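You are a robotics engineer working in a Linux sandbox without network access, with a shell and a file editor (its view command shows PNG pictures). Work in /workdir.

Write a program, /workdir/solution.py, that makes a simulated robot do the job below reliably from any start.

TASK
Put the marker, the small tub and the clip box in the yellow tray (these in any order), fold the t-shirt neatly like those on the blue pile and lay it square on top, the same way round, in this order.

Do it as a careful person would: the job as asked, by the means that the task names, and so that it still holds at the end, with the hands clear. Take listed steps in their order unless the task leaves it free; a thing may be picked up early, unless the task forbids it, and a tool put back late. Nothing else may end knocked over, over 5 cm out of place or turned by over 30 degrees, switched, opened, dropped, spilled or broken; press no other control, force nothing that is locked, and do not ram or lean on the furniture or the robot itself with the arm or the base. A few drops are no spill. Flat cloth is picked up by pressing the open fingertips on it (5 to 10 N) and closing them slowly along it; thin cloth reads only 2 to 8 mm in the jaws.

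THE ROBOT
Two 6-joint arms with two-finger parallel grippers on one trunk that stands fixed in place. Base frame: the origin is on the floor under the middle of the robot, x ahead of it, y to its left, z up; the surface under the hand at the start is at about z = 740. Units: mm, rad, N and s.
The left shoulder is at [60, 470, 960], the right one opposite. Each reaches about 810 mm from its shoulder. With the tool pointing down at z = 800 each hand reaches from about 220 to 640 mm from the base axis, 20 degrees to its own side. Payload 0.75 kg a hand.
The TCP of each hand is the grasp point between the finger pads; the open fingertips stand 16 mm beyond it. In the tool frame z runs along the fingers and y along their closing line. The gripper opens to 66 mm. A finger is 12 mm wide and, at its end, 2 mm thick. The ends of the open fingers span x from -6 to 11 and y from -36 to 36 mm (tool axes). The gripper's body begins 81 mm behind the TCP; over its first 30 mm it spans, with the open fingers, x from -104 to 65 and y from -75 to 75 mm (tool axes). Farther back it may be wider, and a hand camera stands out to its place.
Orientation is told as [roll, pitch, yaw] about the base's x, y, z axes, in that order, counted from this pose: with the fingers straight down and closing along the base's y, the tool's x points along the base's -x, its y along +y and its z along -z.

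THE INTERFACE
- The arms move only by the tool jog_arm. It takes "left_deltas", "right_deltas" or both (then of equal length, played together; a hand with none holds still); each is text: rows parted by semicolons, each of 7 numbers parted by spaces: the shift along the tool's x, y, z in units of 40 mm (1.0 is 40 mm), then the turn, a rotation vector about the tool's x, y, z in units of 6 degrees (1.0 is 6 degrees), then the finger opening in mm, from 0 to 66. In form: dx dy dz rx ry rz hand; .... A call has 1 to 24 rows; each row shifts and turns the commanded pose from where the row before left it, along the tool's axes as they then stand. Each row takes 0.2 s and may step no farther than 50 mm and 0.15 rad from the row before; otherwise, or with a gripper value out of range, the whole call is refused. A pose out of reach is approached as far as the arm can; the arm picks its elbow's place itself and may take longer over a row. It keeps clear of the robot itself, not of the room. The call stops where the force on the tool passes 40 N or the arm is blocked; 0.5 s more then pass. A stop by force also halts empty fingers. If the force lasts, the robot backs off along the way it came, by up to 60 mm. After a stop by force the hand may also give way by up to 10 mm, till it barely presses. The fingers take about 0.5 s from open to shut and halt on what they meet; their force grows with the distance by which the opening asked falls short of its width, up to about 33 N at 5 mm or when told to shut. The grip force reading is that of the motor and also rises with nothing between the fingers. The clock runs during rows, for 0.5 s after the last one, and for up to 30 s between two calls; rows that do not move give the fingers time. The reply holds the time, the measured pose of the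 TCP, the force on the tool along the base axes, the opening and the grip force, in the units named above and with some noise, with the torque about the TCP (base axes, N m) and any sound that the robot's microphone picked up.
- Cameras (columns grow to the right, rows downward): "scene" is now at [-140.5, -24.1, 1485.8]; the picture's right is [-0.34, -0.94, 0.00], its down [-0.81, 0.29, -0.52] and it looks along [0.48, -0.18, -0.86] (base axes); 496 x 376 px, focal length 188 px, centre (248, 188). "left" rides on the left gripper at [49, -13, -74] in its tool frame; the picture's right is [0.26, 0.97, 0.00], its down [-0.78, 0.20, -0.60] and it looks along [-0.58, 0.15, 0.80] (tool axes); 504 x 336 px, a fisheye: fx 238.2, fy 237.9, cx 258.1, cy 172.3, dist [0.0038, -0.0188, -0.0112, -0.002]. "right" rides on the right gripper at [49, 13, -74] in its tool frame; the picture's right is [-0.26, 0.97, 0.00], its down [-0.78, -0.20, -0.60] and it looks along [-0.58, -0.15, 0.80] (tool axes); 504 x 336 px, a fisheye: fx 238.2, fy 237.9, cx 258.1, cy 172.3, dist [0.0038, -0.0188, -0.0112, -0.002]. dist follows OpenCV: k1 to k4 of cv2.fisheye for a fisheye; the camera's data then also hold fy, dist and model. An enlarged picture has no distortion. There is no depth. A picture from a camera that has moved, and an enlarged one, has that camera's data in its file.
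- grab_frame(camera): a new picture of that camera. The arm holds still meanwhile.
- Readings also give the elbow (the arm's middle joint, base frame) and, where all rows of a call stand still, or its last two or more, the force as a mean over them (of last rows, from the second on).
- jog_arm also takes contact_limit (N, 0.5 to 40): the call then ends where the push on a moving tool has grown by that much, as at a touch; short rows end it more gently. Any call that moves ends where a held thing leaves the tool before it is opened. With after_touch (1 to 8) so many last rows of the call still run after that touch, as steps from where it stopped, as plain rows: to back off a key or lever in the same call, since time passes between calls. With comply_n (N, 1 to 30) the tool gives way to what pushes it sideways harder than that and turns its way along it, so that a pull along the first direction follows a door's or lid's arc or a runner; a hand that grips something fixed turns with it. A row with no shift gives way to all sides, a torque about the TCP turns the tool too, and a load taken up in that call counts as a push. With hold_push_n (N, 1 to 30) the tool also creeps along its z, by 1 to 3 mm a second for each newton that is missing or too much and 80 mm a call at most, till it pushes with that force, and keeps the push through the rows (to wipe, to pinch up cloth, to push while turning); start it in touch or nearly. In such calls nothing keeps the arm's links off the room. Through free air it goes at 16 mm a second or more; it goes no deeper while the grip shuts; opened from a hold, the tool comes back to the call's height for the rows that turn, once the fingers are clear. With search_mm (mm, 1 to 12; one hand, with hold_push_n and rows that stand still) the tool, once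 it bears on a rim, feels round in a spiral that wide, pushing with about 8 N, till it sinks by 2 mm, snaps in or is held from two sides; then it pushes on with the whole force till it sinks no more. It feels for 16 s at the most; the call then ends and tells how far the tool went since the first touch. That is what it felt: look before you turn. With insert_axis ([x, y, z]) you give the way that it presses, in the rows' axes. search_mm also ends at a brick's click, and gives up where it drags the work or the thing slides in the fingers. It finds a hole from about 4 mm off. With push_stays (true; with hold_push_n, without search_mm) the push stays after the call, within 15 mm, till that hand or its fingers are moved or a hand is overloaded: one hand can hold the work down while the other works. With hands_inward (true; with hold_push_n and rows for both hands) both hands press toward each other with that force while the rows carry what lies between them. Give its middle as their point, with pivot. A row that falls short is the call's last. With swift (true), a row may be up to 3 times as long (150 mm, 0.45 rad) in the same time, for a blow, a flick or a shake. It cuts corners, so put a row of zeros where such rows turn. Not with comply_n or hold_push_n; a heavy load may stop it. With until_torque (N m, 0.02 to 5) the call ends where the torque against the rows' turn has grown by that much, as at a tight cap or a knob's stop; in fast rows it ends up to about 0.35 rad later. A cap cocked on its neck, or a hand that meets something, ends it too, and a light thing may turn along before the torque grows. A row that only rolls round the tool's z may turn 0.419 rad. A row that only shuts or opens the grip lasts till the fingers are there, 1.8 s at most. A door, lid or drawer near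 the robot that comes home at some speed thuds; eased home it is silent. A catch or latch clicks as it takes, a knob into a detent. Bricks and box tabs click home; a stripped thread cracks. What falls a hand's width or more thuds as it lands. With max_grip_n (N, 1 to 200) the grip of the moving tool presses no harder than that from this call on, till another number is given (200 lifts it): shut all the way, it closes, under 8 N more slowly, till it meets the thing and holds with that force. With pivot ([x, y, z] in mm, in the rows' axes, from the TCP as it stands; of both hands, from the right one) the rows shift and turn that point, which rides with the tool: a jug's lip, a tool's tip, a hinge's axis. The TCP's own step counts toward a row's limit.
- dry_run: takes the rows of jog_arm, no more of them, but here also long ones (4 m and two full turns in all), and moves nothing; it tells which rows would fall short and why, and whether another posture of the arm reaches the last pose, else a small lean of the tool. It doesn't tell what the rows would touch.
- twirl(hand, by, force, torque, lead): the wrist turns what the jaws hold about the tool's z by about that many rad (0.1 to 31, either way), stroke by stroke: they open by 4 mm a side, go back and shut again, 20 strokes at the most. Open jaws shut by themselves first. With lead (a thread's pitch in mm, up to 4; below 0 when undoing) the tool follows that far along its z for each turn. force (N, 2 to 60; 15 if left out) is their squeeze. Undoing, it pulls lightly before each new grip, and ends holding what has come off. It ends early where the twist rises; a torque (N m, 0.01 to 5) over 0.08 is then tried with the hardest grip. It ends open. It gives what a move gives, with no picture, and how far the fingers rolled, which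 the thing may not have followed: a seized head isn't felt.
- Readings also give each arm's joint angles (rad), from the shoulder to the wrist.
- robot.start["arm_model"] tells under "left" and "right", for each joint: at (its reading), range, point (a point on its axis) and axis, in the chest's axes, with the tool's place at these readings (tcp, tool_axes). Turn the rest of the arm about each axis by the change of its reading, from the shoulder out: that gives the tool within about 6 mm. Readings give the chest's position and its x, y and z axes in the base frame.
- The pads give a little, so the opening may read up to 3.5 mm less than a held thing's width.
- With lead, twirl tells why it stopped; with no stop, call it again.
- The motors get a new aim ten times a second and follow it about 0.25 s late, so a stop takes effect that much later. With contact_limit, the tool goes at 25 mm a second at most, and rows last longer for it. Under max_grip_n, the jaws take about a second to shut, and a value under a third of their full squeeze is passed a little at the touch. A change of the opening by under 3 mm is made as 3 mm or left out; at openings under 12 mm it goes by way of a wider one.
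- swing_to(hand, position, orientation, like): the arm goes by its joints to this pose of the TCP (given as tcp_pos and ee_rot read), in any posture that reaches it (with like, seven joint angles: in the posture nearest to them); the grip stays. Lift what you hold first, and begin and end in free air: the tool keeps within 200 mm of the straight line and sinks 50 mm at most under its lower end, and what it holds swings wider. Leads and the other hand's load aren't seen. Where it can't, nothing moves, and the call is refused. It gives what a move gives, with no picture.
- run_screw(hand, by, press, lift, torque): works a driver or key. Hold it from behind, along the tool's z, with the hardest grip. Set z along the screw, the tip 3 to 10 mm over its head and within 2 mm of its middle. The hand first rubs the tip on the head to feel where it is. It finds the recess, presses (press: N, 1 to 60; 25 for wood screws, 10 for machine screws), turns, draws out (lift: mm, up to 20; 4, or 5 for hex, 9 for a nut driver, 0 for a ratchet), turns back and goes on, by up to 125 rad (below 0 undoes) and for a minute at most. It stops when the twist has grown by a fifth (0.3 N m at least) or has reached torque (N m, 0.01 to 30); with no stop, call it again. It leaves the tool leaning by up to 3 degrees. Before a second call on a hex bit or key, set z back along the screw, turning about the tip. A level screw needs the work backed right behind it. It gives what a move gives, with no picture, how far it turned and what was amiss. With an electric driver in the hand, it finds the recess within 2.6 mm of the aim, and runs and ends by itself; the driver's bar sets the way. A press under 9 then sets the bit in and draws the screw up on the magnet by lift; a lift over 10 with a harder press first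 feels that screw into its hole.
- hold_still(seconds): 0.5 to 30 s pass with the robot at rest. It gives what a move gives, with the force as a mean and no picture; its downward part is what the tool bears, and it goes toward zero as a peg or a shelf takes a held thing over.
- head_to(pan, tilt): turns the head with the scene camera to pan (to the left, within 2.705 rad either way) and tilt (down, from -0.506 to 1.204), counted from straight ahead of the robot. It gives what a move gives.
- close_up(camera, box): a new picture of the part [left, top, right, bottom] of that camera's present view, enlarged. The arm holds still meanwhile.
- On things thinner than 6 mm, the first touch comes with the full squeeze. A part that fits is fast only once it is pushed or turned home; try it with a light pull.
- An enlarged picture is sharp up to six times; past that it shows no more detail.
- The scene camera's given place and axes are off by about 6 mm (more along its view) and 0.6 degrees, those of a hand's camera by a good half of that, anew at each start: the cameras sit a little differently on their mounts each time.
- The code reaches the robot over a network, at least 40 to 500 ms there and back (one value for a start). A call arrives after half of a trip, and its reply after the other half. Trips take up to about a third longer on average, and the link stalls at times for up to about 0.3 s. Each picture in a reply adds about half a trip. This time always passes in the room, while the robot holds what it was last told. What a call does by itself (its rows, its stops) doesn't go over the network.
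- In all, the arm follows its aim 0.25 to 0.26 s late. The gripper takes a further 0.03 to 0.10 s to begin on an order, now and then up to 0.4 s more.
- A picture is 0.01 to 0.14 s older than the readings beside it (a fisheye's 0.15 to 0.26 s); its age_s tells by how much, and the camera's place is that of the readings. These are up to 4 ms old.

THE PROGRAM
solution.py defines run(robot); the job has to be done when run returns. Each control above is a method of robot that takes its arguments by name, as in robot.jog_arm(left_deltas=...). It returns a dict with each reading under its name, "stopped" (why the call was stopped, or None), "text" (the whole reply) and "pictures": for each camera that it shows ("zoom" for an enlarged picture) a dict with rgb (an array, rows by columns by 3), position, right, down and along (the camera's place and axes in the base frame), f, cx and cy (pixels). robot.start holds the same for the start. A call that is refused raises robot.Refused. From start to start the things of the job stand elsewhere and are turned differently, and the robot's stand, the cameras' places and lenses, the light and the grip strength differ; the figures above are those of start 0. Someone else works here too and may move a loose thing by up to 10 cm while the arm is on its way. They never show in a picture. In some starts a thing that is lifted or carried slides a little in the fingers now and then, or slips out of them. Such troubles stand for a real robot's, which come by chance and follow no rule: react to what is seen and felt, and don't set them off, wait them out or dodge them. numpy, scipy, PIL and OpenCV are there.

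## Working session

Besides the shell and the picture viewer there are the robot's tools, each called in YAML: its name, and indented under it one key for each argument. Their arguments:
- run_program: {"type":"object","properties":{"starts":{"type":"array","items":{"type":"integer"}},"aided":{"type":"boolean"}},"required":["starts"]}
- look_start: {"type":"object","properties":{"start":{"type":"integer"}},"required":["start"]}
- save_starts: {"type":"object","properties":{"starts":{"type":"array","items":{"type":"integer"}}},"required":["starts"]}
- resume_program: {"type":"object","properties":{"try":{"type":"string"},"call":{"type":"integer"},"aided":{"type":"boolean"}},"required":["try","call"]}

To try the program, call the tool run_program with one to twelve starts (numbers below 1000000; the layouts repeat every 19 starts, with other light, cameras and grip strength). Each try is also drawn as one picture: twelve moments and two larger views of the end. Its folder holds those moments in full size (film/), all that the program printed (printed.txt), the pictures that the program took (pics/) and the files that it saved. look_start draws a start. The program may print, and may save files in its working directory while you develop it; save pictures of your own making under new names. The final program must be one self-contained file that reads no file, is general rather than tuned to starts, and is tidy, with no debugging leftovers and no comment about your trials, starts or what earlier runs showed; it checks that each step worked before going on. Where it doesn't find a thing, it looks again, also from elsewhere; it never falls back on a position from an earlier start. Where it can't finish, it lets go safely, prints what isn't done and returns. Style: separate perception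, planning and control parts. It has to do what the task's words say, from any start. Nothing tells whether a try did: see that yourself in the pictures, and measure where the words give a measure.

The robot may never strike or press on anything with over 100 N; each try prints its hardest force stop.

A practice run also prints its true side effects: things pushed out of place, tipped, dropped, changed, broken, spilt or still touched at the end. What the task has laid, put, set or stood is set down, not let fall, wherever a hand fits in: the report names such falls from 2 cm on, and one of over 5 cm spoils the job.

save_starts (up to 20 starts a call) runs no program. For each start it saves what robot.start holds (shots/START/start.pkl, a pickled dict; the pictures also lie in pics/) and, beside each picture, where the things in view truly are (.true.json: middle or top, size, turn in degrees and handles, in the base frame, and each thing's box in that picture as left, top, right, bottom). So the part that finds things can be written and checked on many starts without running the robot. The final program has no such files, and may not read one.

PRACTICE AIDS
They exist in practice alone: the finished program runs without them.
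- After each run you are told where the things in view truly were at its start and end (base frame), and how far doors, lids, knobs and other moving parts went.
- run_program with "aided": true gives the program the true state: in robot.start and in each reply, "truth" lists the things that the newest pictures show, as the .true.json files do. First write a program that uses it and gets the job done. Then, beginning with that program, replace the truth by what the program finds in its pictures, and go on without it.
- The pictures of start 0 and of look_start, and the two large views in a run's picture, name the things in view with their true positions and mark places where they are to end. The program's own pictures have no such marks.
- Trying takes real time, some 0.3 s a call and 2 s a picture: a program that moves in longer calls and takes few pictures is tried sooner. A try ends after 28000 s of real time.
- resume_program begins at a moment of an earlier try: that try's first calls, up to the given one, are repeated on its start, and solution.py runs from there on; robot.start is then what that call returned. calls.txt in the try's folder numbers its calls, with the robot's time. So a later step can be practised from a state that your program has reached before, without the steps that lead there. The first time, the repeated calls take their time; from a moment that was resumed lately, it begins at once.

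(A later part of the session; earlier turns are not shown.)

```bash
cd /workdir; cat p/b_see.py p/b1_things.py p/b2_cloth.py
```

```text
# ---------------------------------------------------------------- perception: cameras

class Camera:
    """A picture with the place and lens of the camera that took it."""

    def __init__(self, picture):
        self.rgb = np.ascontiguousarray(picture['rgb'])
        self.position = np.array(picture['position'], float)
        self.axes = np.array([picture[key] for key in ('right', 'down', 'along')], float).T
        self.focal = vec(picture['f'], picture.get('fy', picture['f']))
        self.centre = vec(picture['cx'], picture['cy'])
        self.fisheye = picture['dist'] if picture.get('model') == 'fisheye' else None

    def placed(self, position, axes):
        other = object.__new__(Camera)
        other.__dict__.update(self.__dict__, position=position, axes=axes)
        return other

    def remounted(self, error):
        """The camera turned and shifted along its own axes."""
        return self.placed(self.position + self.axes @ error[3:6], self.axes @ spin(error[:3]))

    def carried(self, matrix, shift):
        return self.placed(matrix @ self.position + shift, matrix @ self.axes)

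    def local(self, points):
        return (points - self.position) @ self.axes

    def project(self, points):
        local = self.local(points)
        flat, depth = local[..., :2], local[..., 2]
        if self.fisheye is None:
            scale, seen = 1 / np.maximum(depth, 1.0), depth > 1
        else:
            radius = norm(flat) + 1e-9
            angle = np.arctan2(radius, depth)
            scale, seen = angle * np.polyval([*self.fisheye[::-1], 1], angle ** 2) / radius, angle < 1.0
        return np.where(seen[..., None], self.centre + self.focal * flat * scale[..., None], -99.0)

    def hit(self, rays, z=TABLE):
        """Where rays, given in the camera's axes, meet the level z."""
        rays = rays @ self.axes.T
        return (self.position + rays * ((z - self.position[2]) / rays[..., 2:]))[..., :2]


class Map:
    """A grid over a part of the table, for views from above: rows run along -x, columns along -y."""

    def __init__(self, x_range, y_range, step):
        self.corner, self.step = vec(x_range[1], y_range[1]), step
        self.xy = np.stack(np.meshgrid(np.arange(x_range[1], x_range[0], -step),
                                       np.arange(y_range[1], y_range[0], -step), indexing='ij'), -1)

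    def sample(self, camera, image, z=TABLE):
        """The image laid onto the level z, and where it covers the grid."""
        pixel = camera.project(np.dstack([self.xy, np.full(self.xy.shape[:2], z)])).astype(np.float32) - 0.5
        covered = np.all((pixel > 1) & (pixel < vec(*image.shape[1::-1]) - 2), -1)
        return cv2.remap(image, pixel, None, cv2.INTER_LINEAR), covered

    def view(self, cameras, z=TABLE):
        out = np.zeros(self.xy.shape[:2] + (3,), np.uint8)
        for camera in cameras:
            image, covered = self.sample(camera, camera.rgb, z)
            out[covered] = image[covered]
        return out

    def place(self, cells):
        """xy of cells given as OpenCV points (column, row)."""
        return self.corner - self.step * np.asarray(cells, float)[..., ::-1]

    def cell(self, xy):
        return ((self.corner - np.asarray(xy)[..., :2]) / self.step)[..., ::-1]

    def read(self, image, xy):
        return ndimage.map_coordinates(image, np.moveaxis(self.cell(xy), -1, 0)[::-1], float, order=1, mode='nearest')


def channels(rgb):
    return np.moveaxis(rgb.astype(np.float32), -1, 0)


def is_table(rgb):
    r, g, b = channels(cv2.GaussianBlur(rgb, (0, 0), 1))
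    return (g > 70) & (b < 1.02 * g) & (b > 0.5 * g) & (r < 1.3 * g) & (r > 0.75 * g)


def is_blue(rgb):
    r, g, b = channels(rgb)
    return ((b - r) > 0.2 * (b + r + 20)) & (b > 1.08 * g)


def is_dark(rgb):
    return (rgb.max(-1) < 60) & (np.ptp(rgb, axis=-1) < 18)


def blobs(mask, least=1):
    """The connected parts of a mask that have at least so many cells, the largest first."""
    _, labels, stats, _ = cv2.connectedComponentsWithStats(mask.astype(np.uint8))
    areas = stats[1:, cv2.CC_STAT_AREA]
    return [labels == k + 1 for k in np.argsort(-areas) if areas[k] >= least]


def outline(grid, blob):
    contours = cv2.findContours(blob.astype(np.uint8), cv2.RETR_EXTERNAL, cv2.CHAIN_APPROX_NONE)[0]
    return grid.place(max(contours, key=len)[:, 0])


# ---------------------------------------------------------------- perception: calibration

class Calibration:
    """Finds the offsets of the joints and the camera mounts from the grain of the table top,
    which the hands' cameras and the scene camera see alike."""

    PATCH = 22
    SCENE_SPREAD = [0.4] * 3 + [4.5] * 3
    ARM_SPREAD = [1, 1, 1, 3, 3, 3] + [10, 10, 3] + [0.25] * 3 + [2.5] * 3

    def __init__(self):
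        self.scene = np.zeros(6)
        self.arm = {hand: np.zeros(9) for hand in HANDS}
        self.mount = {hand: np.zeros(6) for hand in HANDS}
        self.grid = Map((TABLE_FRONT + 10, 900), (-985, 510), 1.5)

    def tool_error(self, hand, tcp, axes):
        return arm_error(joint_axes(hand, tcp, axes), self.arm[hand])

    def grain(self, camera):
        brightness = np.log(camera.rgb[..., :2].mean(-1, dtype=np.float32) + 10)
        bare = cv2.erode(is_table(camera.rgb).astype(np.float32), np.ones((7, 7)))
        both, covered = self.grid.sample(camera, np.dstack([brightness, bare]))
        weight = (covered & (both[..., 1] > 0.9)).astype(np.float32)
        if camera.fisheye is not None:
            weight *= norm(self.grid.xy - camera.position[:2]) < 2 * (camera.position[2] - TABLE)
        fine, coarse = (cv2.GaussianBlur(both[..., 0] * weight, (0, 0), sigma)
                        / (cv2.GaussianBlur(weight, (0, 0), sigma) + 1e-4) for sigma in (1.3, 6))
        return np.clip(fine - coarse, -0.03, 0.03) * weight, weight

    def match(self, camera, reference, search):
        """Rays of the camera to patches of the table, and the patches' places in the reference."""
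        grain, weight = self.grain(camera)
        half, margin = self.PATCH, self.PATCH + search
        usable = cv2.blur(weight * reference[1], (2 * half, 2 * half)) > 0.8
        rays, places = [], []
        for row in range(margin, grain.shape[0] - margin, half):
            for col in range(margin, grain.shape[1] - margin, half):
                if not usable[row, col]:
                    continue
                score = cv2.matchTemplate(reference[0][row - margin:row + margin, col - margin:col + margin],
                                          grain[row - half:row + half, col - half:col + half], cv2.TM_CCOEFF_NORMED)
                _, best, _, (u, v) = cv2.minMaxLoc(score)
                if best > 0.35 and 0 < u < 2 * search and 0 < v < 2 * search:
                    fine = [(a - c) / (2 * (a - 2 * b + c) - 1e-9) for a, b, c in (score[v, u - 1:u + 2], score[v - 1:v + 2, u])]
                    rays.append(camera.local(at(self.grid.xy[row, col])))
                    places.append(self.grid.place(vec(col + u, row + v) - search + fine))
        return np.array(rays), np.array(places)

    def register(self, camera, reference):
        """Matches from coarse to fine; None if too few patches agree."""
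        error = np.zeros(6)
        for search, tolerances in ((30, (10, 3, 1.5)), (8, (1.5,)), (4, (1.5,))):
            rays, places = self.match(camera.remounted(error), reference, search)
            if len(rays) < 10:
                return None
            for tolerance in tolerances:
                error = least_squares(lambda e: np.r_[(camera.remounted(e).hit(rays) - places).ravel(), e[:3] / 5, e[3:] / 15],
                                      error, loss='cauchy', f_scale=tolerance).x
        agree = norm(camera.remounted(error).hit(rays) - places) < 2.5
        return (rays[agree], places[agree]) if agree.sum() >= max(20, 0.7 * len(agree)) else None

    def solve(self, scene_views, shots):
        """shots: (hand, read TCP, read tool axes, camera).  Tells whether there was enough to go by."""
        reference = np.zeros((2,) + self.grid.xy.shape[:2], np.float32)
        for view in scene_views:
            seen = np.array(self.grain(view))
            reference = np.where(seen[1] > 0, seen, reference)
        scene, pairs = scene_views[0], []
        for hand, tcp, axes, camera in shots:
            found = self.register(camera, reference)
            if found:
                scene_rays = scene.local(np.c_[found[1], np.full(len(found[1]), TABLE)])
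                pairs.append((hand, joint_axes(hand, tcp, axes), camera, found[0], scene_rays))
        if any(sum(pair[0] == hand for pair in pairs) < 3 for hand in HANDS):
            return False
        spread = vec(*self.SCENE_SPREAD, *self.ARM_SPREAD, *self.ARM_SPREAD)
        usual = {hand: vec(450, 300 * SIDE[hand], 800) for hand in HANDS}

        def misfit(values):
            self.scene = values[:6]
            self.arm = {LEFT: values[6:15], RIGHT: values[21:30]}
            self.mount = {LEFT: values[15:21], RIGHT: values[30:36]}
            true_scene, out = scene.remounted(self.scene), [values / spread]
            for hand, joints, camera, rays, scene_rays in pairs:
                true = camera.remounted(self.mount[hand]).carried(*arm_error(joints, self.arm[hand]))
                out.append((true.hit(rays) - true_scene.hit(scene_rays)).ravel() / 2.5)
            for hand, tcp in usual.items():
                matrix, shift = self.tool_error(hand, tcp, TOOL_DOWN)
                out.append((matrix @ tcp + shift - tcp) * vec(0.3, 0.3, 1.5))
            return np.concatenate(out)

        misfit(least_squares(misfit, np.zeros(len(spread)), loss='soft_l1', x_scale=spread, ftol=1e-4).x)
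        return True



# ---------------------------------------------------------------- perception: the tray and the small things

@dataclass(frozen=True)
class Kind:
    """A thing known by the hue of its coloured part: a block with round corners, longest along u."""
    name: str
    hues: tuple
    size: tuple
    corner: float
    heights: tuple

    def coloured(self, rgb):
        hue, saturation, value = channels(cv2.cvtColor(rgb.astype(np.float32), cv2.COLOR_RGB2HSV))
        return ((hue - self.hues[0]) % 360 < self.hues[1] - self.hues[0]) & (saturation > 0.62) & (value > 30)

    def distance(self, frame, xy):
        """How far the points lie outside the thing."""
        beyond = abs(frame.local(xy)) - vec(*self.size) / 2 + self.corner
        return norm(np.maximum(beyond, 0)) + np.minimum(beyond.max(-1), 0) - self.corner

    def extent(self, frame, eye, level):
        """How far the thing, seen from eye against the level, extends in each of the compass directions."""
        own = abs(COMPASS @ frame.axes.T) @ (vec(*self.size) / 2 - self.corner) + self.corner
        scales = (eye[2] - level) / (eye[2] - TABLE - vec(*self.heights))
        return COMPASS @ eye[:2] + np.outer(scales, COMPASS @ (frame.origin - eye[:2]) + own).max(0)


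COMPASS = toward(np.arange(0.0, 360.0, 10.0)).T
TRAY = Kind('tray', (33, 58), (220, 150), 10, (2, 30))
TUB = Kind('small tub', (100, 165), (50, 50), 25, (36, 47))
BOX = Kind('clip box', (9, 31), (70, 45), 1, (1, 28))
MARKER = Kind('marker', (-15, 8), (118, 14), 3, (3, 16))


def locate(kind, camera):
    """The frame of the thing in this picture, or None."""
    grid, level = Map((TABLE_FRONT - 30, TABLE_BACK), (-350, TABLE_LEFT + 50), 1.0), TABLE + np.mean(kind.heights)
    layers, covered = grid.sample(camera, np.dstack([kind.coloured(camera.rgb), is_dark(camera.rgb)]).astype(np.float32), level)
    hidden = cv2.dilate((~covered | (layers[..., 1] > 0.5)).astype(np.uint8), np.ones((7, 7)))
    mask = cv2.morphologyEx((covered & (layers[..., 0] > 0.5)).astype(np.uint8), cv2.MORPH_OPEN, np.ones((3, 3)))
    best, least = None, 5.0
    for blob in blobs(cv2.morphologyEx(mask, cv2.MORPH_CLOSE, np.ones((9, 9))), 0.25 * np.prod(kind.size))[:3]:
        points = outline(grid, blob)
        outermost = points[np.argmax(points @ COMPASS.T, 0)]
        extent, cut_off = np.sum(outermost * COMPASS, 1) + 0.5, grid.read(hidden, outermost) > 0.5

        def misfit(values):
            x, y, angle, swell = values
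            excess = kind.extent(Frame((x, y), angle), camera.position, level) + swell - extent
            return np.r_[np.where(cut_off & (excess > 0), 0.03 * excess, excess), swell, swell]

        middle, long_way, _ = main_axis(grid.xy[blob])
        fit = least_squares(misfit, vec(*middle, long_way + 90, 0), loss='cauchy', f_scale=2.5)
        error = np.percentile(abs(fit.fun), 70) + 0.5 * abs(fit.x[3])
        if error < least and cut_off.mean() < 0.6:
            best, least = Frame(fit.x[:2], wrap(fit.x[2], 180)), error
    return best


# ---------------------------------------------------------------- perception: cloth

def edge_points(*lines):
    """Points along lines of (u, v) corners that run round the cloth with u growing at the collar,
    and the directions into the cloth."""
    points, inward = [], []
    for line in lines:
        for a, b in zip(np.array(line, float), np.array(line[1:], float)):
            count = max(int(norm(b - a) / 6), 1)
            points += list(a + np.outer(np.arange(count) + 0.5, b - a) / count)
            inward += [unit(vec(a[1] - b[1], b[0] - a[0]))] * count
    return np.array(points), np.array(inward)


SHIRT_LENGTH = 681.0
SHOULDER_LINE = [(0, 23), (45, 17), (77, 0), (86, 17), (170, 48)]
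NECK = edge_points([(-u, v) for u, v in SHOULDER_LINE[::-1]], SHOULDER_LINE)
PRINT_LENGTH, PRINT_PLACE, PRINT_SLANT = 143.0, vec(-3.5, 189), 1.6
PILE_HALF, PILE_LENGTH, PILE_HEIGHT = 143.0, 372.0, 39.0
TABLE_MAP = Map((170, TABLE_BACK), (TABLE_RIGHT, TABLE_LEFT + 25), 1.25)


def find_prints(grid, rgb):
    """The frames, with their origin between the collar's tips, of all shirts whose chest print lies flat in view."""
    red, _, blue = channels(rgb)
    ink = ndimage.binary_fill_holes(is_blue(rgb)) & ~is_blue(rgb)
    white, orange = ink & (blue > 0.85 * red), ink & (blue < 0.75 * red)
    if not white.any():
        return []
    white &= red > 0.6 * np.percentile(red[white], 90)
    gap = np.ones((int(11 / grid.step),) * 2)
    frames = []
    for word in blobs(cv2.morphologyEx(white.astype(np.uint8), cv2.MORPH_CLOSE, gap), 1200 / grid.step ** 2):
        middle, along, length = main_axis(grid.xy[word & white])
        frame = Frame(middle, along + 90)
        small_print = frame.local(grid.xy[orange])
        small_print = small_print[norm(small_print) < 70]
        if abs(length - PRINT_LENGTH) < 15 and len(small_print):
            frames.append(Frame(middle, wrap(frame.angle + PRINT_SLANT + 180 * (np.median(small_print[:, 1]) < 0))).moved(-PRINT_PLACE))
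    return frames


class Cloth:
    """The outline of the largest piece of blue cloth in a view from above."""

    def __init__(self, grid, rgb, ignore=False):
        self.grid, self.rgb = grid, rgb
        parts = blobs(is_blue(rgb) & ~np.asarray(ignore), 10000 / grid.step ** 2)
        if not parts:
            raise Failure('the t-shirt is not to be seen')
        self.mask = ndimage.binary_fill_holes(parts[0])
        self.depth = grid.step * (ndimage.distance_transform_edt(self.mask) - ndimage.distance_transform_edt(~self.mask)
                                  - self.mask + 0.5)

    def inside(self, xy):
        """How far inside the outline the points lie."""
        return self.grid.read(self.depth, np.atleast_2d(xy))

    def fit(self, edge, rough):
        """The frame near the rough one in which the edge lies on the outline, and the share of the edge that does."""
        def frame(values):
            return rough.moved(PRINT_PLACE + values[:2], values[2]).moved(-PRINT_PLACE)

        fit = least_squares(lambda values: np.r_[self.inside(frame(values).place(edge[0])), values * vec(0.7, 0.1, 1.5)],
                            np.zeros(3), loss='cauchy', f_scale=4)
        return frame(fit.x), np.mean(abs(fit.fun[:-3]) < 6)

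    def end(self, frame, starts, way):
        """For each start (u, v), how far the cloth goes on from there in the direction way of the frame."""
        steps = np.arange(0.0, 600.0)
        return np.array([steps[np.argmax(self.inside(frame.place(start + np.outer(steps, way))) < 0)] for start in starts])

    def outermost_hold(self, direction, opening):
        """The place farthest out in the direction where both open fingertips stand on the cloth, and the hand's yaw."""
        places = self.grid.xy[(self.depth > 20) & (self.depth < 60) & (self.grid.xy[..., 0] > TABLE_FRONT + 35)]
        best = (-np.inf,)
        for yaw in direction + np.arange(-90.0, 90.0, 5.0):
            spread = opening / 2 * toward(yaw + 90)
            margin = np.minimum(self.inside(places + spread), self.inside(places - spread))
            merit = places @ toward(direction) + 1.1 * np.minimum(margin, 16)
            best = max(best, (merit.max(), *places[np.argmax(merit)], yaw))
        return vec(*best[1:3]), best[3]
```

```bash
cd /workdir; cat p/c_plan.py p/c1_things.py p/c2_shirt.py p/d_ctl.py
```

```text
# ---------------------------------------------------------------- planning: tool poses

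WRIST_REACH = 592.0
UPRIGHT = np.zeros(2)
LEANS = np.arange(-60.0, 130.0, 0.25)


def tool_axes(yaw, tilt):
    """tilt is the direction in which the fingers point away from straight down, as long as the angle."""
    return spin(vec(tilt[1], -tilt[0], 0)) @ spin(vec(0, 0, yaw)) @ TOOL_DOWN


def strain(hand, tip, tilts):
    """For each tilt, by how much the pose is beyond the arm, how straight the wrist is and how stretched the arm."""
    angles = np.radians(norm(tilts)) + 1e-9
    fingers = np.c_[np.radians(tilts) * (np.sin(angles) / angles)[:, None], -np.cos(angles)]
    distance, shoulder, forearm = arm_angles(hand, tip - (WRIST_TO_TCP + TCP_TO_TIP) * fingers)
    outward = toward(azimuth(hand, tip))
    bend = np.subtract(*(np.arctan2(v[:, :2] @ outward, -v[:, 2]) for v in (forearm, fingers)))
    steepest = 45 + 0.5 * max(tip[2] - TABLE - 20, 0)
    beyond = (np.maximum(distance - WRIST_REACH, 0) + 200 * np.maximum(shoulder - 1.17, 0)
              + 100 * np.maximum(bend - 2.0, 0) + 10 * np.maximum(norm(tilts) - steepest, 0))
    return beyond, 20 * np.maximum(0.6 - bend, 0), 20 * np.maximum(shoulder - 1.07, 0)


def nearest_tilt(hand, tip, wanted, way):
    """The tilt that the arm allows, changed from the wanted one along way, and by how much even that is beyond it."""
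    tilts = wanted + np.outer(LEANS, way)
    beyond, straight, stretched = strain(hand, tip, tilts)
    best = np.argmin(beyond + straight + stretched * max(1 - norm(wanted) / 15, 0) + 0.1 * abs(LEANS))
    return tilts[best], beyond[best]


def tool_pose(hand, tip, yaw, tilt=UPRIGHT):
    """Tool axes for the fingertips at tip, leaning outward as far as the reach needs it."""
    return tool_axes(yaw, nearest_tilt(hand, tip, tilt, toward(azimuth(hand, tip)))[0])


def level_tilt(hand, tip, yaw):
    """The tilt about the closing line, which keeps both fingertips level, and by how much it is beyond the arm."""
    way = toward(yaw) * (1 if toward(yaw) @ toward(azimuth(hand, tip)) > 0 else -1)
    return nearest_tilt(hand, tip, UPRIGHT, way)


def level_yaw(hand, xy, yaw):
    """The yaw nearest to the wanted one at which the hand reaches the table there with level fingertips."""
    tip = at(xy + 8 * toward(azimuth(hand, xy)))
    for turn in sorted(range(-60, 61, 5), key=abs):
        if level_tilt(hand, tip, yaw + turn)[1] < 0.5:
            return yaw + turn
    raise Failure('a place on the cloth is out of reach')


# ---------------------------------------------------------------- planning: the tray and the small things

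@dataclass(frozen=True)
class Item:
    """How a small thing is taken: its width, the fingertips' height, the jaws' opening, the turns from its length
    and the shifts along it that a grasp may have, and its place (u, v) in the tray."""
    kind: Kind
    width: float
    height: float
    opening: float
    turns: tuple
    shifts: tuple
    slot: tuple
    rolls: bool = False


ITEMS = (Item(TUB, 49, 16, 66, tuple(range(-90, 90, 10)), (0,), (55, 25)),
         Item(BOX, 44, 6, 64, (0, -8, 8), (0, -12, 12), (-45, 22)),
         Item(MARKER, 17, 4, 42, (0, -10, 10, -20, 20, -30, 30), (0, -15, 15, -30, 30, -45, 45), (0, -40), rolls=True))
TRAY_FLOOR = 4.0
TRAY_HANDLE = (108, 0)
TRAY_ASIDE = Frame((768, 457), 90)


@dataclass(frozen=True)
class Grasp:
    """shift is the grasp's distance from the thing's middle along the yaw; lean is (ahead, to the left)."""
    xy: np.ndarray
    yaw: float
    shift: float
    lean: np.ndarray

    def above(self, height):
        return at(self.xy, height), self.yaw, self.lean[0] * toward(self.yaw) + self.lean[1] * toward(self.yaw + 90)


def plan_grasp(item, frame, others):
    """The grasp of the left hand that is within reach, leans least and keeps clear of the others (kind, frame)."""
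    leans = np.stack(np.meshgrid(np.arange(-45.0, 46), np.arange(-40.0, 41)), -1).reshape(-1, 2)
    outward, best = azimuth(LEFT, frame.origin), (np.inf, None)
    for turn in item.turns:
        yaw = outward + wrap(frame.angle - 90 + turn - outward, 180)
        axes = np.array([toward(yaw), toward(yaw + 90)])
        for shift in item.shifts:
            xy = frame.place((shift, 0))
            fingers = xy + np.outer([-1, 1], axes[1]) * (item.opening / 2 + 4)
            crowding = sum(np.maximum(12 - kind.distance(other, fingers), 0).sum() for kind, other in others)
            beyond, straight, stretched = strain(LEFT, at(xy, item.height), leans @ axes)
            costs = (3 * beyond + straight + stretched + abs(leans) @ (0.05, 0.15 if item.rolls else 0.4) + 2 * crowding
                     + 0.1 * abs(shift) + (0.01 * abs(yaw - outward) if item.kind is TUB else 0.2 * abs(turn)))
            k = np.argmin(costs)
            if costs[k] < best[0] and beyond[k] < 25:
                best = costs[k], Grasp(xy, yaw, np.copysign(shift, (xy - frame.origin) @ axes[0]), leans[k])
    if best[1] is None:
        raise Failure(f'the {item.kind.name} is out of reach')
    return best[1]


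def plan_set_down(item, grasp, tray):
    """The hand's pose that sets the thing level in its place in the tray."""
    slot = tray.place(item.slot)
    if item.kind is TUB:
        yaw = grasp.yaw + azimuth(LEFT, slot) - azimuth(LEFT, grasp.xy)
    else:
        yaw = grasp.yaw + wrap(tray.angle - 90 - grasp.yaw, 180)
    return Grasp(slot + grasp.shift * toward(yaw), yaw, grasp.shift, grasp.lean * (1, not item.rolls))


def lies_in(tray, kind, frame):
    ends = frame.place(np.outer([-1, 1], ((kind.size[0] - kind.size[1]) / 2, 0)))
    return TRAY.distance(tray, ends).max() < 4 - kind.size[1] / 2


# ---------------------------------------------------------------- planning: the shirt and the pile
#
# The shirt is shaken out by a sleeve and a corner of its hem.  Lifted by a line across its middle and drawn over
# the table's edge, it comes to lie with its lower half underneath.  Lifted once more, by a line along one side,
# it is laid on the pile to and fro, which puts both sides and sleeves underneath.  Both hands are needed for
# that, so the pile is drawn between them and pushed back afterwards.

HOLD_DIRECTIONS = {LEFT: 140.0, RIGHT: 185.0}
CROSS_HOLDS = {LEFT: vec(-180, 366), RIGHT: vec(190, 350)}
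SIDE_LINE = 123.0
HEM_MARGIN, FOLD_MARGIN = 25.0, 32.0
PILE_BETWEEN = Frame((428, -147), -9)


def carrying(holds, stations):
    """Way points for hands that hold cloth at holds, each (place, yaw) in a frame that passes through
    the stations (origin, angle, height)."""
    return {hand: [(at(Frame(origin, angle).place(place), height), angle + yaw, UPRIGHT) for origin, angle, height in stations]
            for hand, (place, yaw) in holds.items()}


def plan_shaking(holds):
    """Lifts the shirt clear of the table, lowers it behind the table's front edge and draws it over that."""
    span = {hand: (vec(SIDE[hand] * 267, 0), 0) for hand in HANDS}
    lift = carrying(span, [((480, -80), 0, 680)])
    lift[LEFT].insert(0, (at(holds[LEFT][0] + (10, 45), 210), holds[LEFT][1]))
    lift[RIGHT].insert(0, (at(holds[RIGHT][0] + (15, 0), 210), 0))
    lower = carrying(span, [((x, 80), 0, height) for x, height in ((300, 560), (205, 540), (215, 260), (300, 100))])
    draw = {LEFT: [(at((675, 338), 100), 0), (at((685, 338), 35), 0)],
            RIGHT: [(at((655, -177), 70), 0), (at((677, -177), 20), 0)]}
    return lift, lower, draw


def plan_cross_fold(shirt, holds):
    """Turns the hanging shirt to face the robot, lowers it behind the table's front edge and draws it over that."""
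    middle = np.mean([xy for xy, _ in holds.values()], 0)
    line = Frame(middle, heading(holds[RIGHT][0] - holds[LEFT][0]) % 360 - 90)
    grips = {hand: (line.local(xy), yaw - line.angle) for hand, (xy, yaw) in holds.items()}
    y = 225
    turn = [(middle + (15, 0), line.angle, 200), ((440, 100), 125, 440), ((330, y), 175, 450), ((240, y), 180, 440)]
    draw = [((x, y), 180, height) for x, height in ((215, 400), (215, 270), (300, 140), (530, 80), (585, 28))]
    return carrying(grips, turn), carrying(grips, draw)


def plan_side_holds(shirt, fold):
    """Where the side of the cross-folded shirt is taken: near the fold, and just within the hidden hem."""
    hem = 2 * fold - SHIRT_LENGTH + 8
    places = {RIGHT: vec(SIDE_LINE, np.clip(hem + HEM_MARGIN, 80, 150)), LEFT: vec(SIDE_LINE, fold - FOLD_MARGIN)}
    yaws = {RIGHT: shirt.angle - 168, LEFT: shirt.angle - 360}
    return {hand: (shirt.place(places[hand]), level_yaw(hand, shirt.place(places[hand]), yaws[hand])) for hand in HANDS}


def plan_laying(shirt, fold, holds, pile):
    """Turns the hanging shirt the pile's way round, and lays it on the pile to the right and back to the left."""
    middle = np.mean([shirt.local(xy) for xy, _ in holds.values()], 0)
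    grips = {hand: ((shirt.local(xy) - middle) * 1.02, yaw - shirt.angle) for hand, (xy, yaw) in holds.items()}
    v = middle[1] - fold / 2 - 3

    def over_pile(*path):
        return [(pile.place((u, v)), pile.angle + 360, PILE_HEIGHT + height) for u, height in path]

    turn = [(shirt.place(middle) + (0, 40), 200, 300), ((460, 110), 240, 520), ((450, 60), 290, 590), *over_pile((100, 532))]
    lay = over_pile((88, 502), (60, 470), (-143, 266), (-143, 175), (-97, 132), (10, 85), (83, 52), (113, 32))
    return carrying(grips, turn), carrying(grips, lay)


def plan_push(pile, home, longest):
    """One stroke of two fingertips against the pile's left side: their way points, and where the pile should end.
    They hold only within some degrees of square, so the pile is steered by where along its side they push."""
    grip_angle, gyration = 14.0, 160.0
    way = home.origin - pile.origin
    bearing = heading(way) + 90
    if norm(way) > 270:
        length, turn = min(norm(way) - 170, longest), bearing - pile.angle
    else:
        length, turn = norm(way), np.clip(home.angle - pile.angle, *(2 * (bearing - pile.angle + vec(-1, 1) * grip_angle)))
    turn = np.clip(turn, -0.2 * length, 0.2 * length)
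    drift = np.radians(np.clip(bearing - pile.angle - turn / 2, -grip_angle, grip_angle))
    contact = vec(PILE_HALF, np.clip(PILE_HALF * np.tan(drift) + gyration ** 2 * np.radians(turn) / length, -130, 130))
    poses, count = [pile], 6
    for _ in range(count):
        step = Frame(poses[-1].origin, poses[-1].angle + turn / count / 2).place(-length / count * vec(np.cos(drift), np.sin(drift)))
        poses.append(Frame(step, poses[-1].angle + turn / count))
    return [pose.moved(contact) for pose in poses], poses[-1]


# ---------------------------------------------------------------- control: the body

class Arm:
    """What one hand aims at, and the command that was last sent for it."""

    def __init__(self, hand):
        self.hand = hand
        self.tip, self.axes, self.yaw, self.tilt = None, None, 0.0, UPRIGHT
        self.opening = OPEN
        self.sent = None
        self.trim = (np.zeros(3), np.eye(3))


class Body:
    """Moves the hands to true places and takes pictures with true cameras."""

    ROW_TIME = 0.2
    HEAD = (-0.15, 0.85)

    def __init__(self, robot):
        self.robot, self.state = robot, robot.start
        self.calibration = Calibration()
        self.arms = {hand: Arm(hand) for hand in HANDS}
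        self.scene = None
        for hand in HANDS:
            self.adopt(hand)

    # readings

    def reading(self, hand):
        axes = Rotation.from_euler('xyz', self.state[hand + '_ee_rot']).as_matrix() @ TOOL_DOWN
        return vec(*self.state[hand + '_tcp_pos']), axes

    def pose(self, hand):
        """The true fingertips and tool axes."""
        tcp, axes = self.reading(hand)
        matrix, shift = self.calibration.tool_error(hand, tcp, axes)
        return matrix @ (tcp + TCP_TO_TIP * axes[:, 2]) + shift, matrix @ axes

    def tip(self, hand):
        return self.pose(hand)[0]

    def width(self, hand):
        return self.state[hand + '_gripper_width']

    # pictures

    def look(self, centre, radius):
        """An enlarged scene picture of the table round centre."""
        if self.scene is None:
            self.state = self.robot.head_to(pan=self.HEAD[0], tilt=self.HEAD[1])
            self.scene = Camera(self.robot.grab_frame(camera='scene')['pictures']['scene'])
        point = centre if len(centre) == 3 else at(centre)
        size = vec(*self.scene.rgb.shape[1::-1])
        half = np.minimum(self.scene.focal[0] * radius / self.scene.local(point)[2] * size / size[0], size / 2)
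        middle = np.clip(self.scene.project(point), half, size - half)
        reply = self.robot.close_up(camera='scene', box=[int(v) for v in (*(middle - half), *(middle + half))])
        return Camera(reply['pictures']['zoom']).remounted(self.calibration.scene)

    def survey(self):
        return [self.look((560, y), 380) for y in (300, -100, -480, -780)]

    def look_from(self, hand):
        camera = Camera(self.robot.grab_frame(camera=hand)['pictures'][hand]).remounted(self.calibration.mount[hand])
        return camera.carried(*self.calibration.tool_error(hand, *self.reading(hand)))

    # motion

    def command(self, hand, tip, axes):
        """The pose to send, so that the soft arm comes to rest with its fingertips at tip."""
        tcp = tip - TCP_TO_TIP * axes[:, 2]
        matrix, shift = self.calibration.tool_error(hand, tcp, axes)
        sag = 0.02 * max(norm(tcp[:2] - SHOULDER[hand][:2]) - 280, 0)
        trim = self.arms[hand].trim
        return matrix.T @ (tcp - shift) + vec(0, 0, sag) + trim[0], trim[1] @ matrix.T @ axes

    def adopt(self, hand, turned=True):
        """Takes the place where the hand has got to as its aim and its command."""
        arm = self.arms[hand]
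        tcp, axes = self.reading(hand)
        arm.tip, true_axes = self.pose(hand)
        arm.sent = (tcp, axes if turned else arm.sent[1])
        arm.trim = (np.zeros(3), np.eye(3) if turned else arm.trim[1])
        if turned:
            fingers = true_axes[:, 2]
            arm.axes, arm.tilt = true_axes, unit(fingers[:2]) * heading((-fingers[2], norm(fingers[:2])))
            arm.yaw += spin_of(tool_axes(arm.yaw, arm.tilt).T @ true_axes) @ vec(0, 0, -1)

    def send(self, rows, **options):
        """rows: for each hand a list of (tcp, axes, opening).  Tells whether all of them ran."""
        short = set()
        for first in range(0, len(next(iter(rows.values()))), 24):
            texts, turning = {}, {}
            for hand, track in rows.items():
                arm, lines = self.arms[hand], []
                turning[hand] = norm(spin_of(arm.sent[1].T @ track[first:first + 24][-1][1])) > 2
                for tcp, axes, opening in track[first:first + 24]:
                    step = arm.sent[1].T @ (tcp - arm.sent[0]) / 40, spin_of(arm.sent[1].T @ axes) / 6
                    lines.append(' '.join(f'{v:.5f}' for v in (*step[0], *step[1], opening)))
                    arm.sent, arm.opening = (tcp, axes), opening
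                texts[hand + '_deltas'] = ';'.join(lines)
            self.state = self.robot.jog_arm(**texts, **options)
            if self.state['stopped']:
                for hand in rows:
                    self.adopt(hand, turning[hand] or 'measured' in self.state['stopped'])
                return False
            short |= {hand for hand in rows if f'{hand} hand out of reach' in self.state['text']}
        if 'hold_push_n' not in options:
            self.resync(short)
        return True

    def move(self, paths, speed=240.0, opening=None, **options):
        """paths: for each hand equally many way points (tip, yaw, tilt); yaw and tilt may be left out."""
        swift = speed > 245 and not options
        longest, widest = (145.0, 25.0) if swift else (48.0, 8.3)
        rows = {hand: [] for hand in paths}
        for points in zip(*paths.values()):
            last = {hand: rows[hand][-1] if rows[hand] else self.arms[hand].sent for hand in paths}
            legs = {hand: self.leg(hand, last[hand], *point) for hand, point in zip(paths, points)}
            count = int(np.ceil(max(leg[0] for leg in legs.values()) / (speed * self.ROW_TIME) + 1e-6))
            while True:
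                tracks = {hand: [leg[1](k / count) for k in range(1, count + 1)] for hand, leg in legs.items()}
                excess = 0.0
                for hand, track in tracks.items():
                    poses = [last[hand]] + track
                    for a, b in zip(poses, poses[1:]):
                        excess = max(excess, norm(b[0] - a[0]) / longest, norm(spin_of(a[1].T @ b[1])) / widest)
                if excess <= 1:
                    break
                if count > 200:
                    raise Failure('no smooth path for the hands')
                count = int(np.ceil(count * excess))
            for hand, track in tracks.items():
                rows[hand] += [(*pose, self.arms[hand].opening if opening is None else opening) for pose in track]
        return self.send(rows, **(dict(swift=True) if swift else options))

    def leg(self, hand, last, tip, yaw=None, tilt=None):
        """Makes the way point the hand's aim; gives the way's length and the command along it."""
        arm = self.arms[hand]
        start = vec(*arm.tip, arm.yaw, *arm.tilt)
        end = vec(*tip, arm.yaw if yaw is None else yaw, *(arm.tilt if tilt is None else tilt))
        tcp, axes = self.command(hand, arm.tip, tool_pose(hand, arm.tip, arm.yaw, arm.tilt))
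        leftover = last[0] - tcp, spin_of(last[1] @ axes.T)

        def along(part):
            now = start + (end - start) * part
            tcp, axes = self.command(hand, now[:3], tool_pose(hand, now[:3], now[3], now[4:]))
            return tcp + leftover[0] * (1 - part), spin(leftover[1] * (1 - part)) @ axes

        arm.tip, arm.yaw, arm.tilt = end[:3], end[3], end[4:]
        arm.axes = tool_pose(hand, arm.tip, arm.yaw, arm.tilt)
        return norm(end[:3] - start[:3]), along

    def shift(self, hands, by, **options):
        return self.move({hand: [(self.arms[hand].tip + by,)] for hand in hands}, **options)

    def settle(self, hands, within=3.0, tries=2):
        """Trims the commands until the hands stand where they aim."""
        for _ in range(tries):
            off = []
            for hand in hands:
                arm = self.arms[hand]
                tip, axes = self.pose(hand)
                turn = spin_of(arm.axes @ axes.T)
                if norm(arm.tip - tip) > within or norm(turn) > 0.5 * within:
                    arm.trim = (limited(arm.trim[0] + arm.tip - tip, 30),
                                spin(limited(spin_of(spin(turn) @ arm.trim[1]), 4)))
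                    off.append(hand)
            if not off:
                return
            self.shift(off, np.zeros(3))

    def resync(self, hands, posture=None):
        """Sends the pose anew as a whole, since pressing or falling short leaves the robot's own command unknown."""
        for hand in hands:
            tcp, axes = self.arms[hand].sent
            orientation = Rotation.from_matrix(axes @ TOOL_DOWN).as_euler('xyz')
            try:
                self.state = self.robot.swing_to(hand=hand, position=tcp.tolist(), orientation=orientation.tolist(),
                                                 like=posture or self.state[hand + '_joint angles'])
            except self.robot.Refused:
                self.adopt(hand)

    def swing(self, hand, tip, yaw):
        """Goes by the joints, into the posture with the elbow up and the forearm unrolled."""
        arm = self.arms[hand]
        arm.tip, arm.yaw, arm.tilt, arm.trim = tip, yaw, UPRIGHT, (np.zeros(3), np.eye(3))
        arm.axes = tool_pose(hand, tip, yaw)
        arm.sent = self.command(hand, tip, arm.axes)
        self.resync([hand], [float(-SIDE[hand] * np.radians(azimuth(hand, tip))), 0.0, 0.0, 1.4, 0.0, 1.6, 0.0])

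    def fingers(self, hands, openings, **options):
        """Rows that stand still, one for each opening."""
        done = self.send({hand: [(*self.arms[hand].sent, float(w)) for w in openings] for hand in hands}, **options)
        if done and 'hold_push_n' in options:
            for hand in hands:
                self.adopt(hand, turned=False)
        return done

    def down(self, hands):
        """Straight down, in the tools' axes."""
        return unit(sum(self.arms[hand].axes.T @ vec(0, 0, -1) for hand in hands)).tolist()

    # hands out of the way, calibration

    def park(self, aside=()):
        """Takes the hands out of the camera's way; those named go beside the trunk."""
        rests = {hand: (vec(130, 720 * SIDE[hand], 1070), 50 * SIDE[hand]) if hand in aside
                 else (vec(340, 480 * SIDE[hand], 980), 0) for hand in HANDS}
        away = {hand: [(*rest, UPRIGHT)] for hand, rest in rests.items() if norm(self.tip(hand) - rest[0]) > 40}
        if away:
            self.move(away, speed=600)
        for hand in away:
            if norm(self.tip(hand) - rests[hand][0]) > 60:
                self.swing(hand, *rests[hand])

    def calibrate(self):
        """Looks at the table with all three cameras; the stands are (x, y, z, yaw, lean) of the left hand."""
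        stands = [(350, 400, 985, 0, 0), (550, 300, 985, 50, 0), (550, 300, 985, -70, 0), (570, 170, 985, -35, 25),
                  (330, 150, 985, -30, 0), (450, 300, 940, 0, -20), (650, 400, 965, 0, 20)]
        for hand in HANDS:
            self.swing(hand, vec(130, 720 * SIDE[hand], 1070), 50 * SIDE[hand])
        views, shots = self.survey(), []
        for lower in (0, 40):
            for x, y, z, yaw, lean in stands:
                tips = {hand: vec(x, y * SIDE[hand], z - lower) for hand in HANDS}
                self.move({hand: [(tip, yaw * SIDE[hand], lean * toward(azimuth(hand, tip)))] for hand, tip in tips.items()}, speed=400)
                self.fingers(HANDS, [OPEN] * 2)
                shots += [(hand, *self.reading(hand), self.look_from(hand)) for hand in HANDS]
            if self.calibration.solve(views, shots):
                return self.park()
        raise Failure('the cameras do not agree on where the table is')
```

```bash
cd /workdir; cat p/e_steps.py
```

```text
# ---------------------------------------------------------------- control: the tray and the small things

class Tidying:
    """Fills the tray, and slides it out of the shirt's way and back."""

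    def __init__(self, body):
        self.body = body
        self.home = None

    def find(self, kind, near=(520, 180), radius=450):
        """Looks with the scene camera, then with the hands out of its way, then with the left hand's camera."""
        body = self.body
        frame = locate(kind, body.look(near, radius))
        if frame:
            return frame
        body.shift([LEFT], vec(0, 0, max(TABLE + 150 - body.tip(LEFT)[2], 0)))
        body.park(aside=[LEFT])
        for xy in ((480, 200), (700, 380), (650, -50)):
            frame = frame or locate(kind, body.look(xy, 400))
        for xy in ((420, 250), (600, 300), (600, 100), (420, 50)):
            if not frame:
                body.move({LEFT: [(at(xy, 260), -30, UPRIGHT)]}, speed=400)
                frame = locate(kind, body.look_from(LEFT))
        if not frame:
            raise Failure(f'the {kind.name} is not to be seen')
        return frame

    def hover(self, item, frame, others):
        """Follows the thing from above until it has lain still for two looks; gives the grasp."""
        body, still = self.body, 0
        grasp = plan_grasp(item, frame, others)
        body.move({LEFT: [grasp.above(160)]}, speed=500, opening=item.opening)
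        for _ in range(12):
            body.move({LEFT: [grasp.above(80)]})
            body.settle([LEFT], within=4)
            seen = locate(item.kind, body.look_from(LEFT)) or self.find(item.kind)
            still = still + 1 if seen.near(frame, 4 if still else 10, 180 if item.kind is TUB else 8, 180) else 0
            if not still:
                grasp = plan_grasp(item, seen, others)
            else:
                grasp = replace(grasp, xy=grasp.xy + seen.origin - frame.origin)
            frame = seen
            if still == 2:
                return grasp
        raise Failure(f'the {item.kind.name} does not lie still')

    def holds(self, item):
        return abs(self.body.width(LEFT) - item.width) < 7

    def put_in(self, item, frame, others):
        """One try; whether it worked shows at the next look."""
        body = self.body
        grasp = self.hover(item, frame, others)
        if body.move({LEFT: [grasp.above(55), grasp.above(item.height)]}, speed=100):
            body.fingers([LEFT], [0], max_grip_n=15)
        height = body.tip(LEFT)[2] - TABLE
        if self.holds(item) and body.move({LEFT: [grasp.above(height + 80)]}, speed=150):
            goal = plan_set_down(item, grasp, self.find(TRAY))
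            if self.holds(item) and body.move({LEFT: [goal.above(height + 75)]}, speed=200) and self.holds(item):
                body.move({LEFT: [goal.above(height + 40)]})
                body.settle([LEFT])
                body.move({LEFT: [goal.above(height + TRAY_FLOOR - 2)]}, speed=60)
        self.release()

    def release(self):
        body = self.body
        body.fingers([LEFT], [min(body.width(LEFT) + 14, OPEN)] * 2)
        arm = body.arms[LEFT]
        body.move({LEFT: [(arm.tip - 25 * arm.axes[:, 2],), (at(arm.tip - 25 * arm.axes[:, 2], 140),)]})
        body.park()

    def fill(self):
        for rounds_left in range(7, -1, -1):
            camera = self.body.look((520, 180), 450)
            places = {kind: locate(kind, camera) or self.find(kind) for kind in (TRAY, TUB, BOX, MARKER)}
            outside = [item for item in ITEMS if not lies_in(places[TRAY], item.kind, places[item.kind])]
            if not outside:
                return
            if rounds_left:
                frame = places.pop(outside[0].kind)
                self.put_in(outside[0], frame, places.items())
        raise Failure(f'the {outside[0].kind.name} could not be put in the tray')

    def slide(self, goal):
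        """Takes the tray by its left wall and slides it to the goal."""
        body = self.body
        for tries_left in range(4, -1, -1):
            tray = self.find(TRAY, self.find(TRAY).origin, 250)
            if tray.near(goal, 12, 5, 180):
                return
            if not tries_left:
                raise Failure('the tray does not go to its place')
            yaw = wrap(tray.angle - 45, 180) + 45
            handle = Frame(tray.origin, yaw).place(TRAY_HANDLE)
            body.move({LEFT: [(at(handle, 130), yaw, UPRIGHT)]}, speed=400, opening=30)
            body.move({LEFT: [(at(handle, 60),)]})
            body.settle([LEFT])
            if body.move({LEFT: [(at(handle, 12),)]}, speed=100):
                body.fingers([LEFT], [0], max_grip_n=200)
                if 1 < body.width(LEFT) < 7:
                    body.move({LEFT: [(at(goal.place(TRAY_HANDLE), 14), goal.angle)]}, speed=120)
                    body.settle([LEFT], within=5, tries=1)
            self.release()

    def clear_away(self):
        self.home = self.find(TRAY)
        self.slide(TRAY_ASIDE)

    def put_back(self):
        if self.home:
            self.slide(self.home)


# ---------------------------------------------------------------- control: the pile

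class Pile:
    """Keeps track of the pile by the print on top of it, draws it between the hands and pushes it back."""

    def __init__(self, body):
        self.body = body
        self.home = self.frame = None
        self.print_height, self.from_print = PILE_HEIGHT - 5, ((0, PILE_LENGTH / 2), 0.0)

    def prints(self, cameras):
        return find_prints(TABLE_MAP, TABLE_MAP.view(cameras, TABLE + self.print_height))

    def candidates(self, cameras):
        frames = [frame.moved(*self.from_print) for frame in self.prints(cameras)]
        return [frame for frame in frames if abs(wrap(frame.angle)) < 60]

    def find(self, near=None):
        """The pile's frame, with its origin in the middle."""
        body = self.body
        body.park(aside=[RIGHT] if near is None or near[1] < -400 else [])
        found = [] if near is None else self.candidates([body.look(near, 320)])
        if not found:
            body.park(aside=HANDS)
            found = self.candidates(body.survey())
        if not found:
            raise Failure('the pile is not to be seen')
        self.frame = min(found, key=lambda frame: frame.origin[1])
        self.home = self.home or self.frame
        return self.frame

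    def covered_by(self, shirt, height):
        """From now on the pile is known by the print of the shirt that lies on it."""
        self.print_height, self.from_print = height, (shirt.local(self.frame.origin), self.frame.angle - shirt.angle)

    def footprint(self, margin):
        return np.all(abs(self.frame.local(TABLE_MAP.xy)) < vec(PILE_HALF, PILE_LENGTH / 2) + margin, -1)

    def draw(self, goal, grips):
        """Presses the fingertips on its top at grips (u, v) and moves them."""
        body, hands = self.body, list(grips)
        places = {hand: self.frame.place(grip) for hand, grip in grips.items()}
        yaws = {hand: azimuth(hand, xy) if len(hands) > 1 else 20 for hand, xy in places.items()}
        body.move({hand: [(at(xy, 170), yaws[hand], level_tilt(hand, at(xy, PILE_HEIGHT), yaws[hand])[0])]
                   for hand, xy in places.items()}, speed=500, opening=20 if len(hands) > 1 else OPEN)
        body.move({hand: [(at(xy, PILE_HEIGHT + 26),)] for hand, xy in places.items()})
        body.settle(hands)
        body.move({hand: [(at(xy, PILE_HEIGHT - 1),)] for hand, xy in places.items()}, speed=100)
        body.fingers(hands, [body.arms[hands[0]].opening] * 4, hold_push_n=8, insert_axis=body.down(hands))
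        if all(abs(body.tip(hand)[2] - TABLE - PILE_HEIGHT) < 12 for hand in hands):
            body.move({hand: [(at(goal.place(grip), body.arms[hand].tip[2] - TABLE), yaws[hand] + goal.angle - self.frame.angle)]
                       for hand, grip in grips.items()}, speed=120, hold_push_n=8, insert_axis=body.down(hands))
        for hand in hands:
            body.adopt(hand, turned=False)
        body.shift(hands, vec(0, 0, 120))
        body.resync(hands)

    def fetch(self):
        self.find()
        for tries in range(5):
            if self.frame.near(PILE_BETWEEN, *((15, 5) if tries < 2 else (25, 8))):
                return
            if tries < 4:
                within_reach = self.frame.near(PILE_BETWEEN, 70, 45)
                self.draw(PILE_BETWEEN, {LEFT: (90, 110), RIGHT: (-60, -70)} if within_reach else {RIGHT: (106, 45)})
                self.find(PILE_BETWEEN.origin)
        raise Failure('the pile does not come between the hands')

    def push(self, hand, path):
        body = self.body

        def pose(frame, back, height):
            return at(frame.place((back, 0)), height), frame.angle - 90, -28 * frame.axes[0]

        body.move({hand: [pose(path[0], 50, 180)]}, speed=500, opening=OPEN)
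        body.move({hand: [pose(path[0], 42, 45)]})
        body.settle([hand], within=4)
        if body.move({hand: [pose(path[0], 40, 10)]}, speed=100):
            body.settle([hand], tries=1)
            body.move({hand: [pose(frame, 2, 10) for frame in path]}, speed=110)
        arm = body.arms[hand]
        body.move({hand: [(arm.tip + vec(*path[-1].axes[0] * 30, 8),), (arm.tip + vec(*path[-1].axes[0] * 45, 180),)]})

    def put_back(self):
        if not self.home:
            return
        self.find(self.frame.origin)
        for _ in range(6):
            left_of_home = self.home.local(self.frame.origin)[0]
            if left_of_home < 12:
                break
            hand = LEFT if self.frame.origin[1] > -215 else RIGHT
            path, end = plan_push(self.frame, self.home, self.frame.origin[1] + 270 if hand == LEFT else 1000)
            self.push(hand, path)
            self.find(end.origin)
        if not self.frame.near(self.home, 40, 22):
            raise Failure('the pile is not back in its place')


# ---------------------------------------------------------------- control: the shirt

class Folding:
    """Shakes the shirt out, folds it across and lays it on the pile."""

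    def __init__(self, body, pile):
        self.body, self.pile = body, pile

    def see(self, height, angle=None):
        """The cloth, and the shirt's frame if it lies face up and smooth with its collar toward about that angle."""
        body = self.body
        body.park()
        rgb = TABLE_MAP.view([body.look((500, y), 420) for y in (-300, 250)], TABLE + height)
        cloth = Cloth(TABLE_MAP, rgb, self.pile.footprint(25))
        for rough in find_prints(TABLE_MAP, rgb) if angle else []:
            if abs(wrap(rough.angle - angle)) < 35:
                shirt, share = cloth.fit(NECK, Frame(rough.origin, angle + wrap(rough.angle - angle)))
                if share > 0.5:
                    return cloth, shirt
        return cloth, None

    def pinch(self, holds, enough, onward=None, clear=28):
        """Pinches the cloth up at holds (xy, yaw).  A hand that gets less than enough between its fingers tries again,
        by onward farther on.  Gives the holds as they were taken."""
        body, holds, hands = self.body, dict(holds), list(holds)
        opening, push = 56, 10
        body.move({hand: [(at(xy, 130), yaw, level_tilt(hand, at(xy), yaw)[0])] for hand, (xy, yaw) in holds.items()},
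                  speed=500, opening=opening)
        for tries_left in (2, 1, 0):
            body.move({hand: [(at(holds[hand][0], clear),)] for hand in hands}, opening=opening)
            body.settle(hands)
            body.move({hand: [(at(holds[hand][0], 2),)] for hand in hands}, speed=100)
            pressing = dict(hold_push_n=push, insert_axis=body.down(hands))
            for _ in range(3):
                before = {hand: body.tip(hand)[2] for hand in hands}
                body.fingers(hands, [opening] * 3, **pressing)
                if all(body.state[hand + '_force'][2] > 0.6 * push or before[hand] - body.tip(hand)[2] < 1.5 for hand in hands):
                    break
            body.fingers(hands, [0, 0], max_grip_n=200, **pressing)
            body.shift(hands, vec(0, 0, 55), speed=80)
            body.resync(hands)
            hands = [hand for hand in hands if body.width(hand) < enough[hand]]
            if not hands or not tries_left:
                break
            opening, push = 62, 12
            body.fingers(hands, [opening] * 2)
            for hand in hands:
                holds[hand] = holds[hand][0] + (onward or {}).get(hand, 0), holds[hand][1]
        self.check_hold()
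        return holds

    def check_hold(self):
        if min(self.body.width(hand) for hand in HANDS) < 1.2:
            raise Mishap('the t-shirt is not in both hands')

    def carry(self, paths, speed):
        done = self.body.move(paths, speed=speed)
        self.check_hold()
        if not done:
            raise Mishap('the hands were stopped with the t-shirt')

    def let_go(self, opening, away=(0, 0)):
        body = self.body
        body.fingers(HANDS, [opening] * 2)
        body.move({hand: [(body.arms[hand].tip + vec(*away, 50),), (body.arms[hand].tip + vec(*away, 70) * 2,)] for hand in HANDS},
                  speed=200)

    def put_down(self):
        """Lays whatever the hands still hold on the table."""
        body = self.body
        for hand in HANDS:
            if body.width(hand) < 1.2:
                body.fingers([hand], [40])
                body.shift([hand], vec(0, 0, max(TABLE + 200 - body.tip(hand)[2], 0)))
        holding = [hand for hand in HANDS if body.arms[hand].opening == 0]
        if holding:
            middle = np.mean([body.tip(hand) for hand in holding], 0)
            body.shift(holding, vec(np.clip(middle[0], 450, 520) - middle[0], 0, 0))
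            floor = 90 if self.pile.frame and self.pile.frame.origin[1] > -450 else 40
            body.shift(holding, vec(0, 0, TABLE + floor - min(body.tip(hand)[2] for hand in holding)), speed=150)
            body.fingers(holding, [40] * 2)
            body.shift(holding, vec(0, 0, 140))

    def shake_out(self):
        cloth, _ = self.see(4)
        holds = {hand: cloth.outermost_hold(HOLD_DIRECTIONS[hand], 56) for hand in HANDS}
        holds = self.pinch({hand: (xy, level_yaw(hand, xy, yaw - 180)) for hand, (xy, yaw) in holds.items()},
                           {LEFT: 1.5, RIGHT: 1.5}, clear=35)
        for paths, speed in zip(plan_shaking(holds), (400, 240, 240)):
            self.carry(paths, speed)
        self.let_go(40, (-8, 0))
        cloth, shirt = self.see(4, 100)
        if not shirt or np.median(cloth.end(shirt, [(u, 100) for u in (-75, 0, 75)], (0, 1))) < SHIRT_LENGTH - 170:
            raise Mishap('the t-shirt does not lie open')
        return shirt

    def fold_across(self, shirt):
        places = {hand: shirt.place(CROSS_HOLDS[hand]) for hand in HANDS}
        holds = self.pinch({hand: (xy, level_yaw(hand, xy, shirt.angle - 90)) for hand, xy in places.items()}, {LEFT: 2.8, RIGHT: 2.8})
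        turn, draw = plan_cross_fold(shirt, holds)
        self.carry(turn, 220)
        self.body.fingers(HANDS, [0] * 2)
        self.carry(draw, 170)
        self.let_go(22)
        self.see_folded()

    def see_folded(self):
        """The frame of the cross-folded shirt and its length."""
        cloth, shirt = self.see(12, 180)
        if shirt:
            fold = 200 + np.median(cloth.end(shirt, [(u, 200) for u in range(-100, 101, 25)], (0, 1)))
            if abs(fold - PILE_LENGTH) < 50:
                return shirt, fold
        raise Mishap('the t-shirt is not folded across')

    def lay_on_pile(self):
        body, pile = self.body, self.pile
        shirt, fold = self.see_folded()
        holds = self.pinch(plan_side_holds(shirt, fold), {LEFT: 2.6, RIGHT: 5.0}, {RIGHT: 18 * shirt.axes[1]})
        turn, lay = plan_laying(shirt, fold, holds, pile.frame)
        self.carry(turn, 200)
        body.fingers(HANDS, [0] * 3)
        self.carry(lay, 155)
        self.let_go(22, 10 * pile.frame.axes[0])
        body.park()
        height = PILE_HEIGHT + 20
        rgb = TABLE_MAP.view([body.look(at(pile.frame.origin, height), 320)], TABLE + height)
        for laid in find_prints(TABLE_MAP, rgb):
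            pile.covered_by(laid, height)
            if pile.frame.near(laid.moved((0, PILE_LENGTH / 2)), 30, 10):
                return
        raise Failure('the t-shirt does not lie square on the pile')

    def run(self):
        for tries_left in (2, 1, 0):
            try:
                self.fold_across(self.shake_out())
                break
            except Mishap:
                if not tries_left:
                    raise
                self.put_down()
        self.pile.fetch()
        self.lay_on_pile()


# ---------------------------------------------------------------- control: the job

def run(robot):
    body = Body(robot)
    tidying, pile = Tidying(body), Pile(body)
    folding = Folding(body, pile)

    def attempt(what, *steps):
        try:
            for step in steps:
                step()
            return True
        except (Failure, robot.Refused) as trouble:
            print(f'Not done: {what} ({trouble}).')
            with suppress(Failure, robot.Refused):
                folding.put_down()
                body.park()
            return False

    if attempt('the three things are not all in the tray, and the t-shirt is not folded', body.calibrate, tidying.fill):
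        attempt('the t-shirt is not folded neatly on the pile', pile.find, tidying.clear_away, folding.run)
        attempt('the pile is not where it stood', pile.put_back)
        attempt('the filled tray is not where it stood', tidying.put_back, tidying.fill)
```

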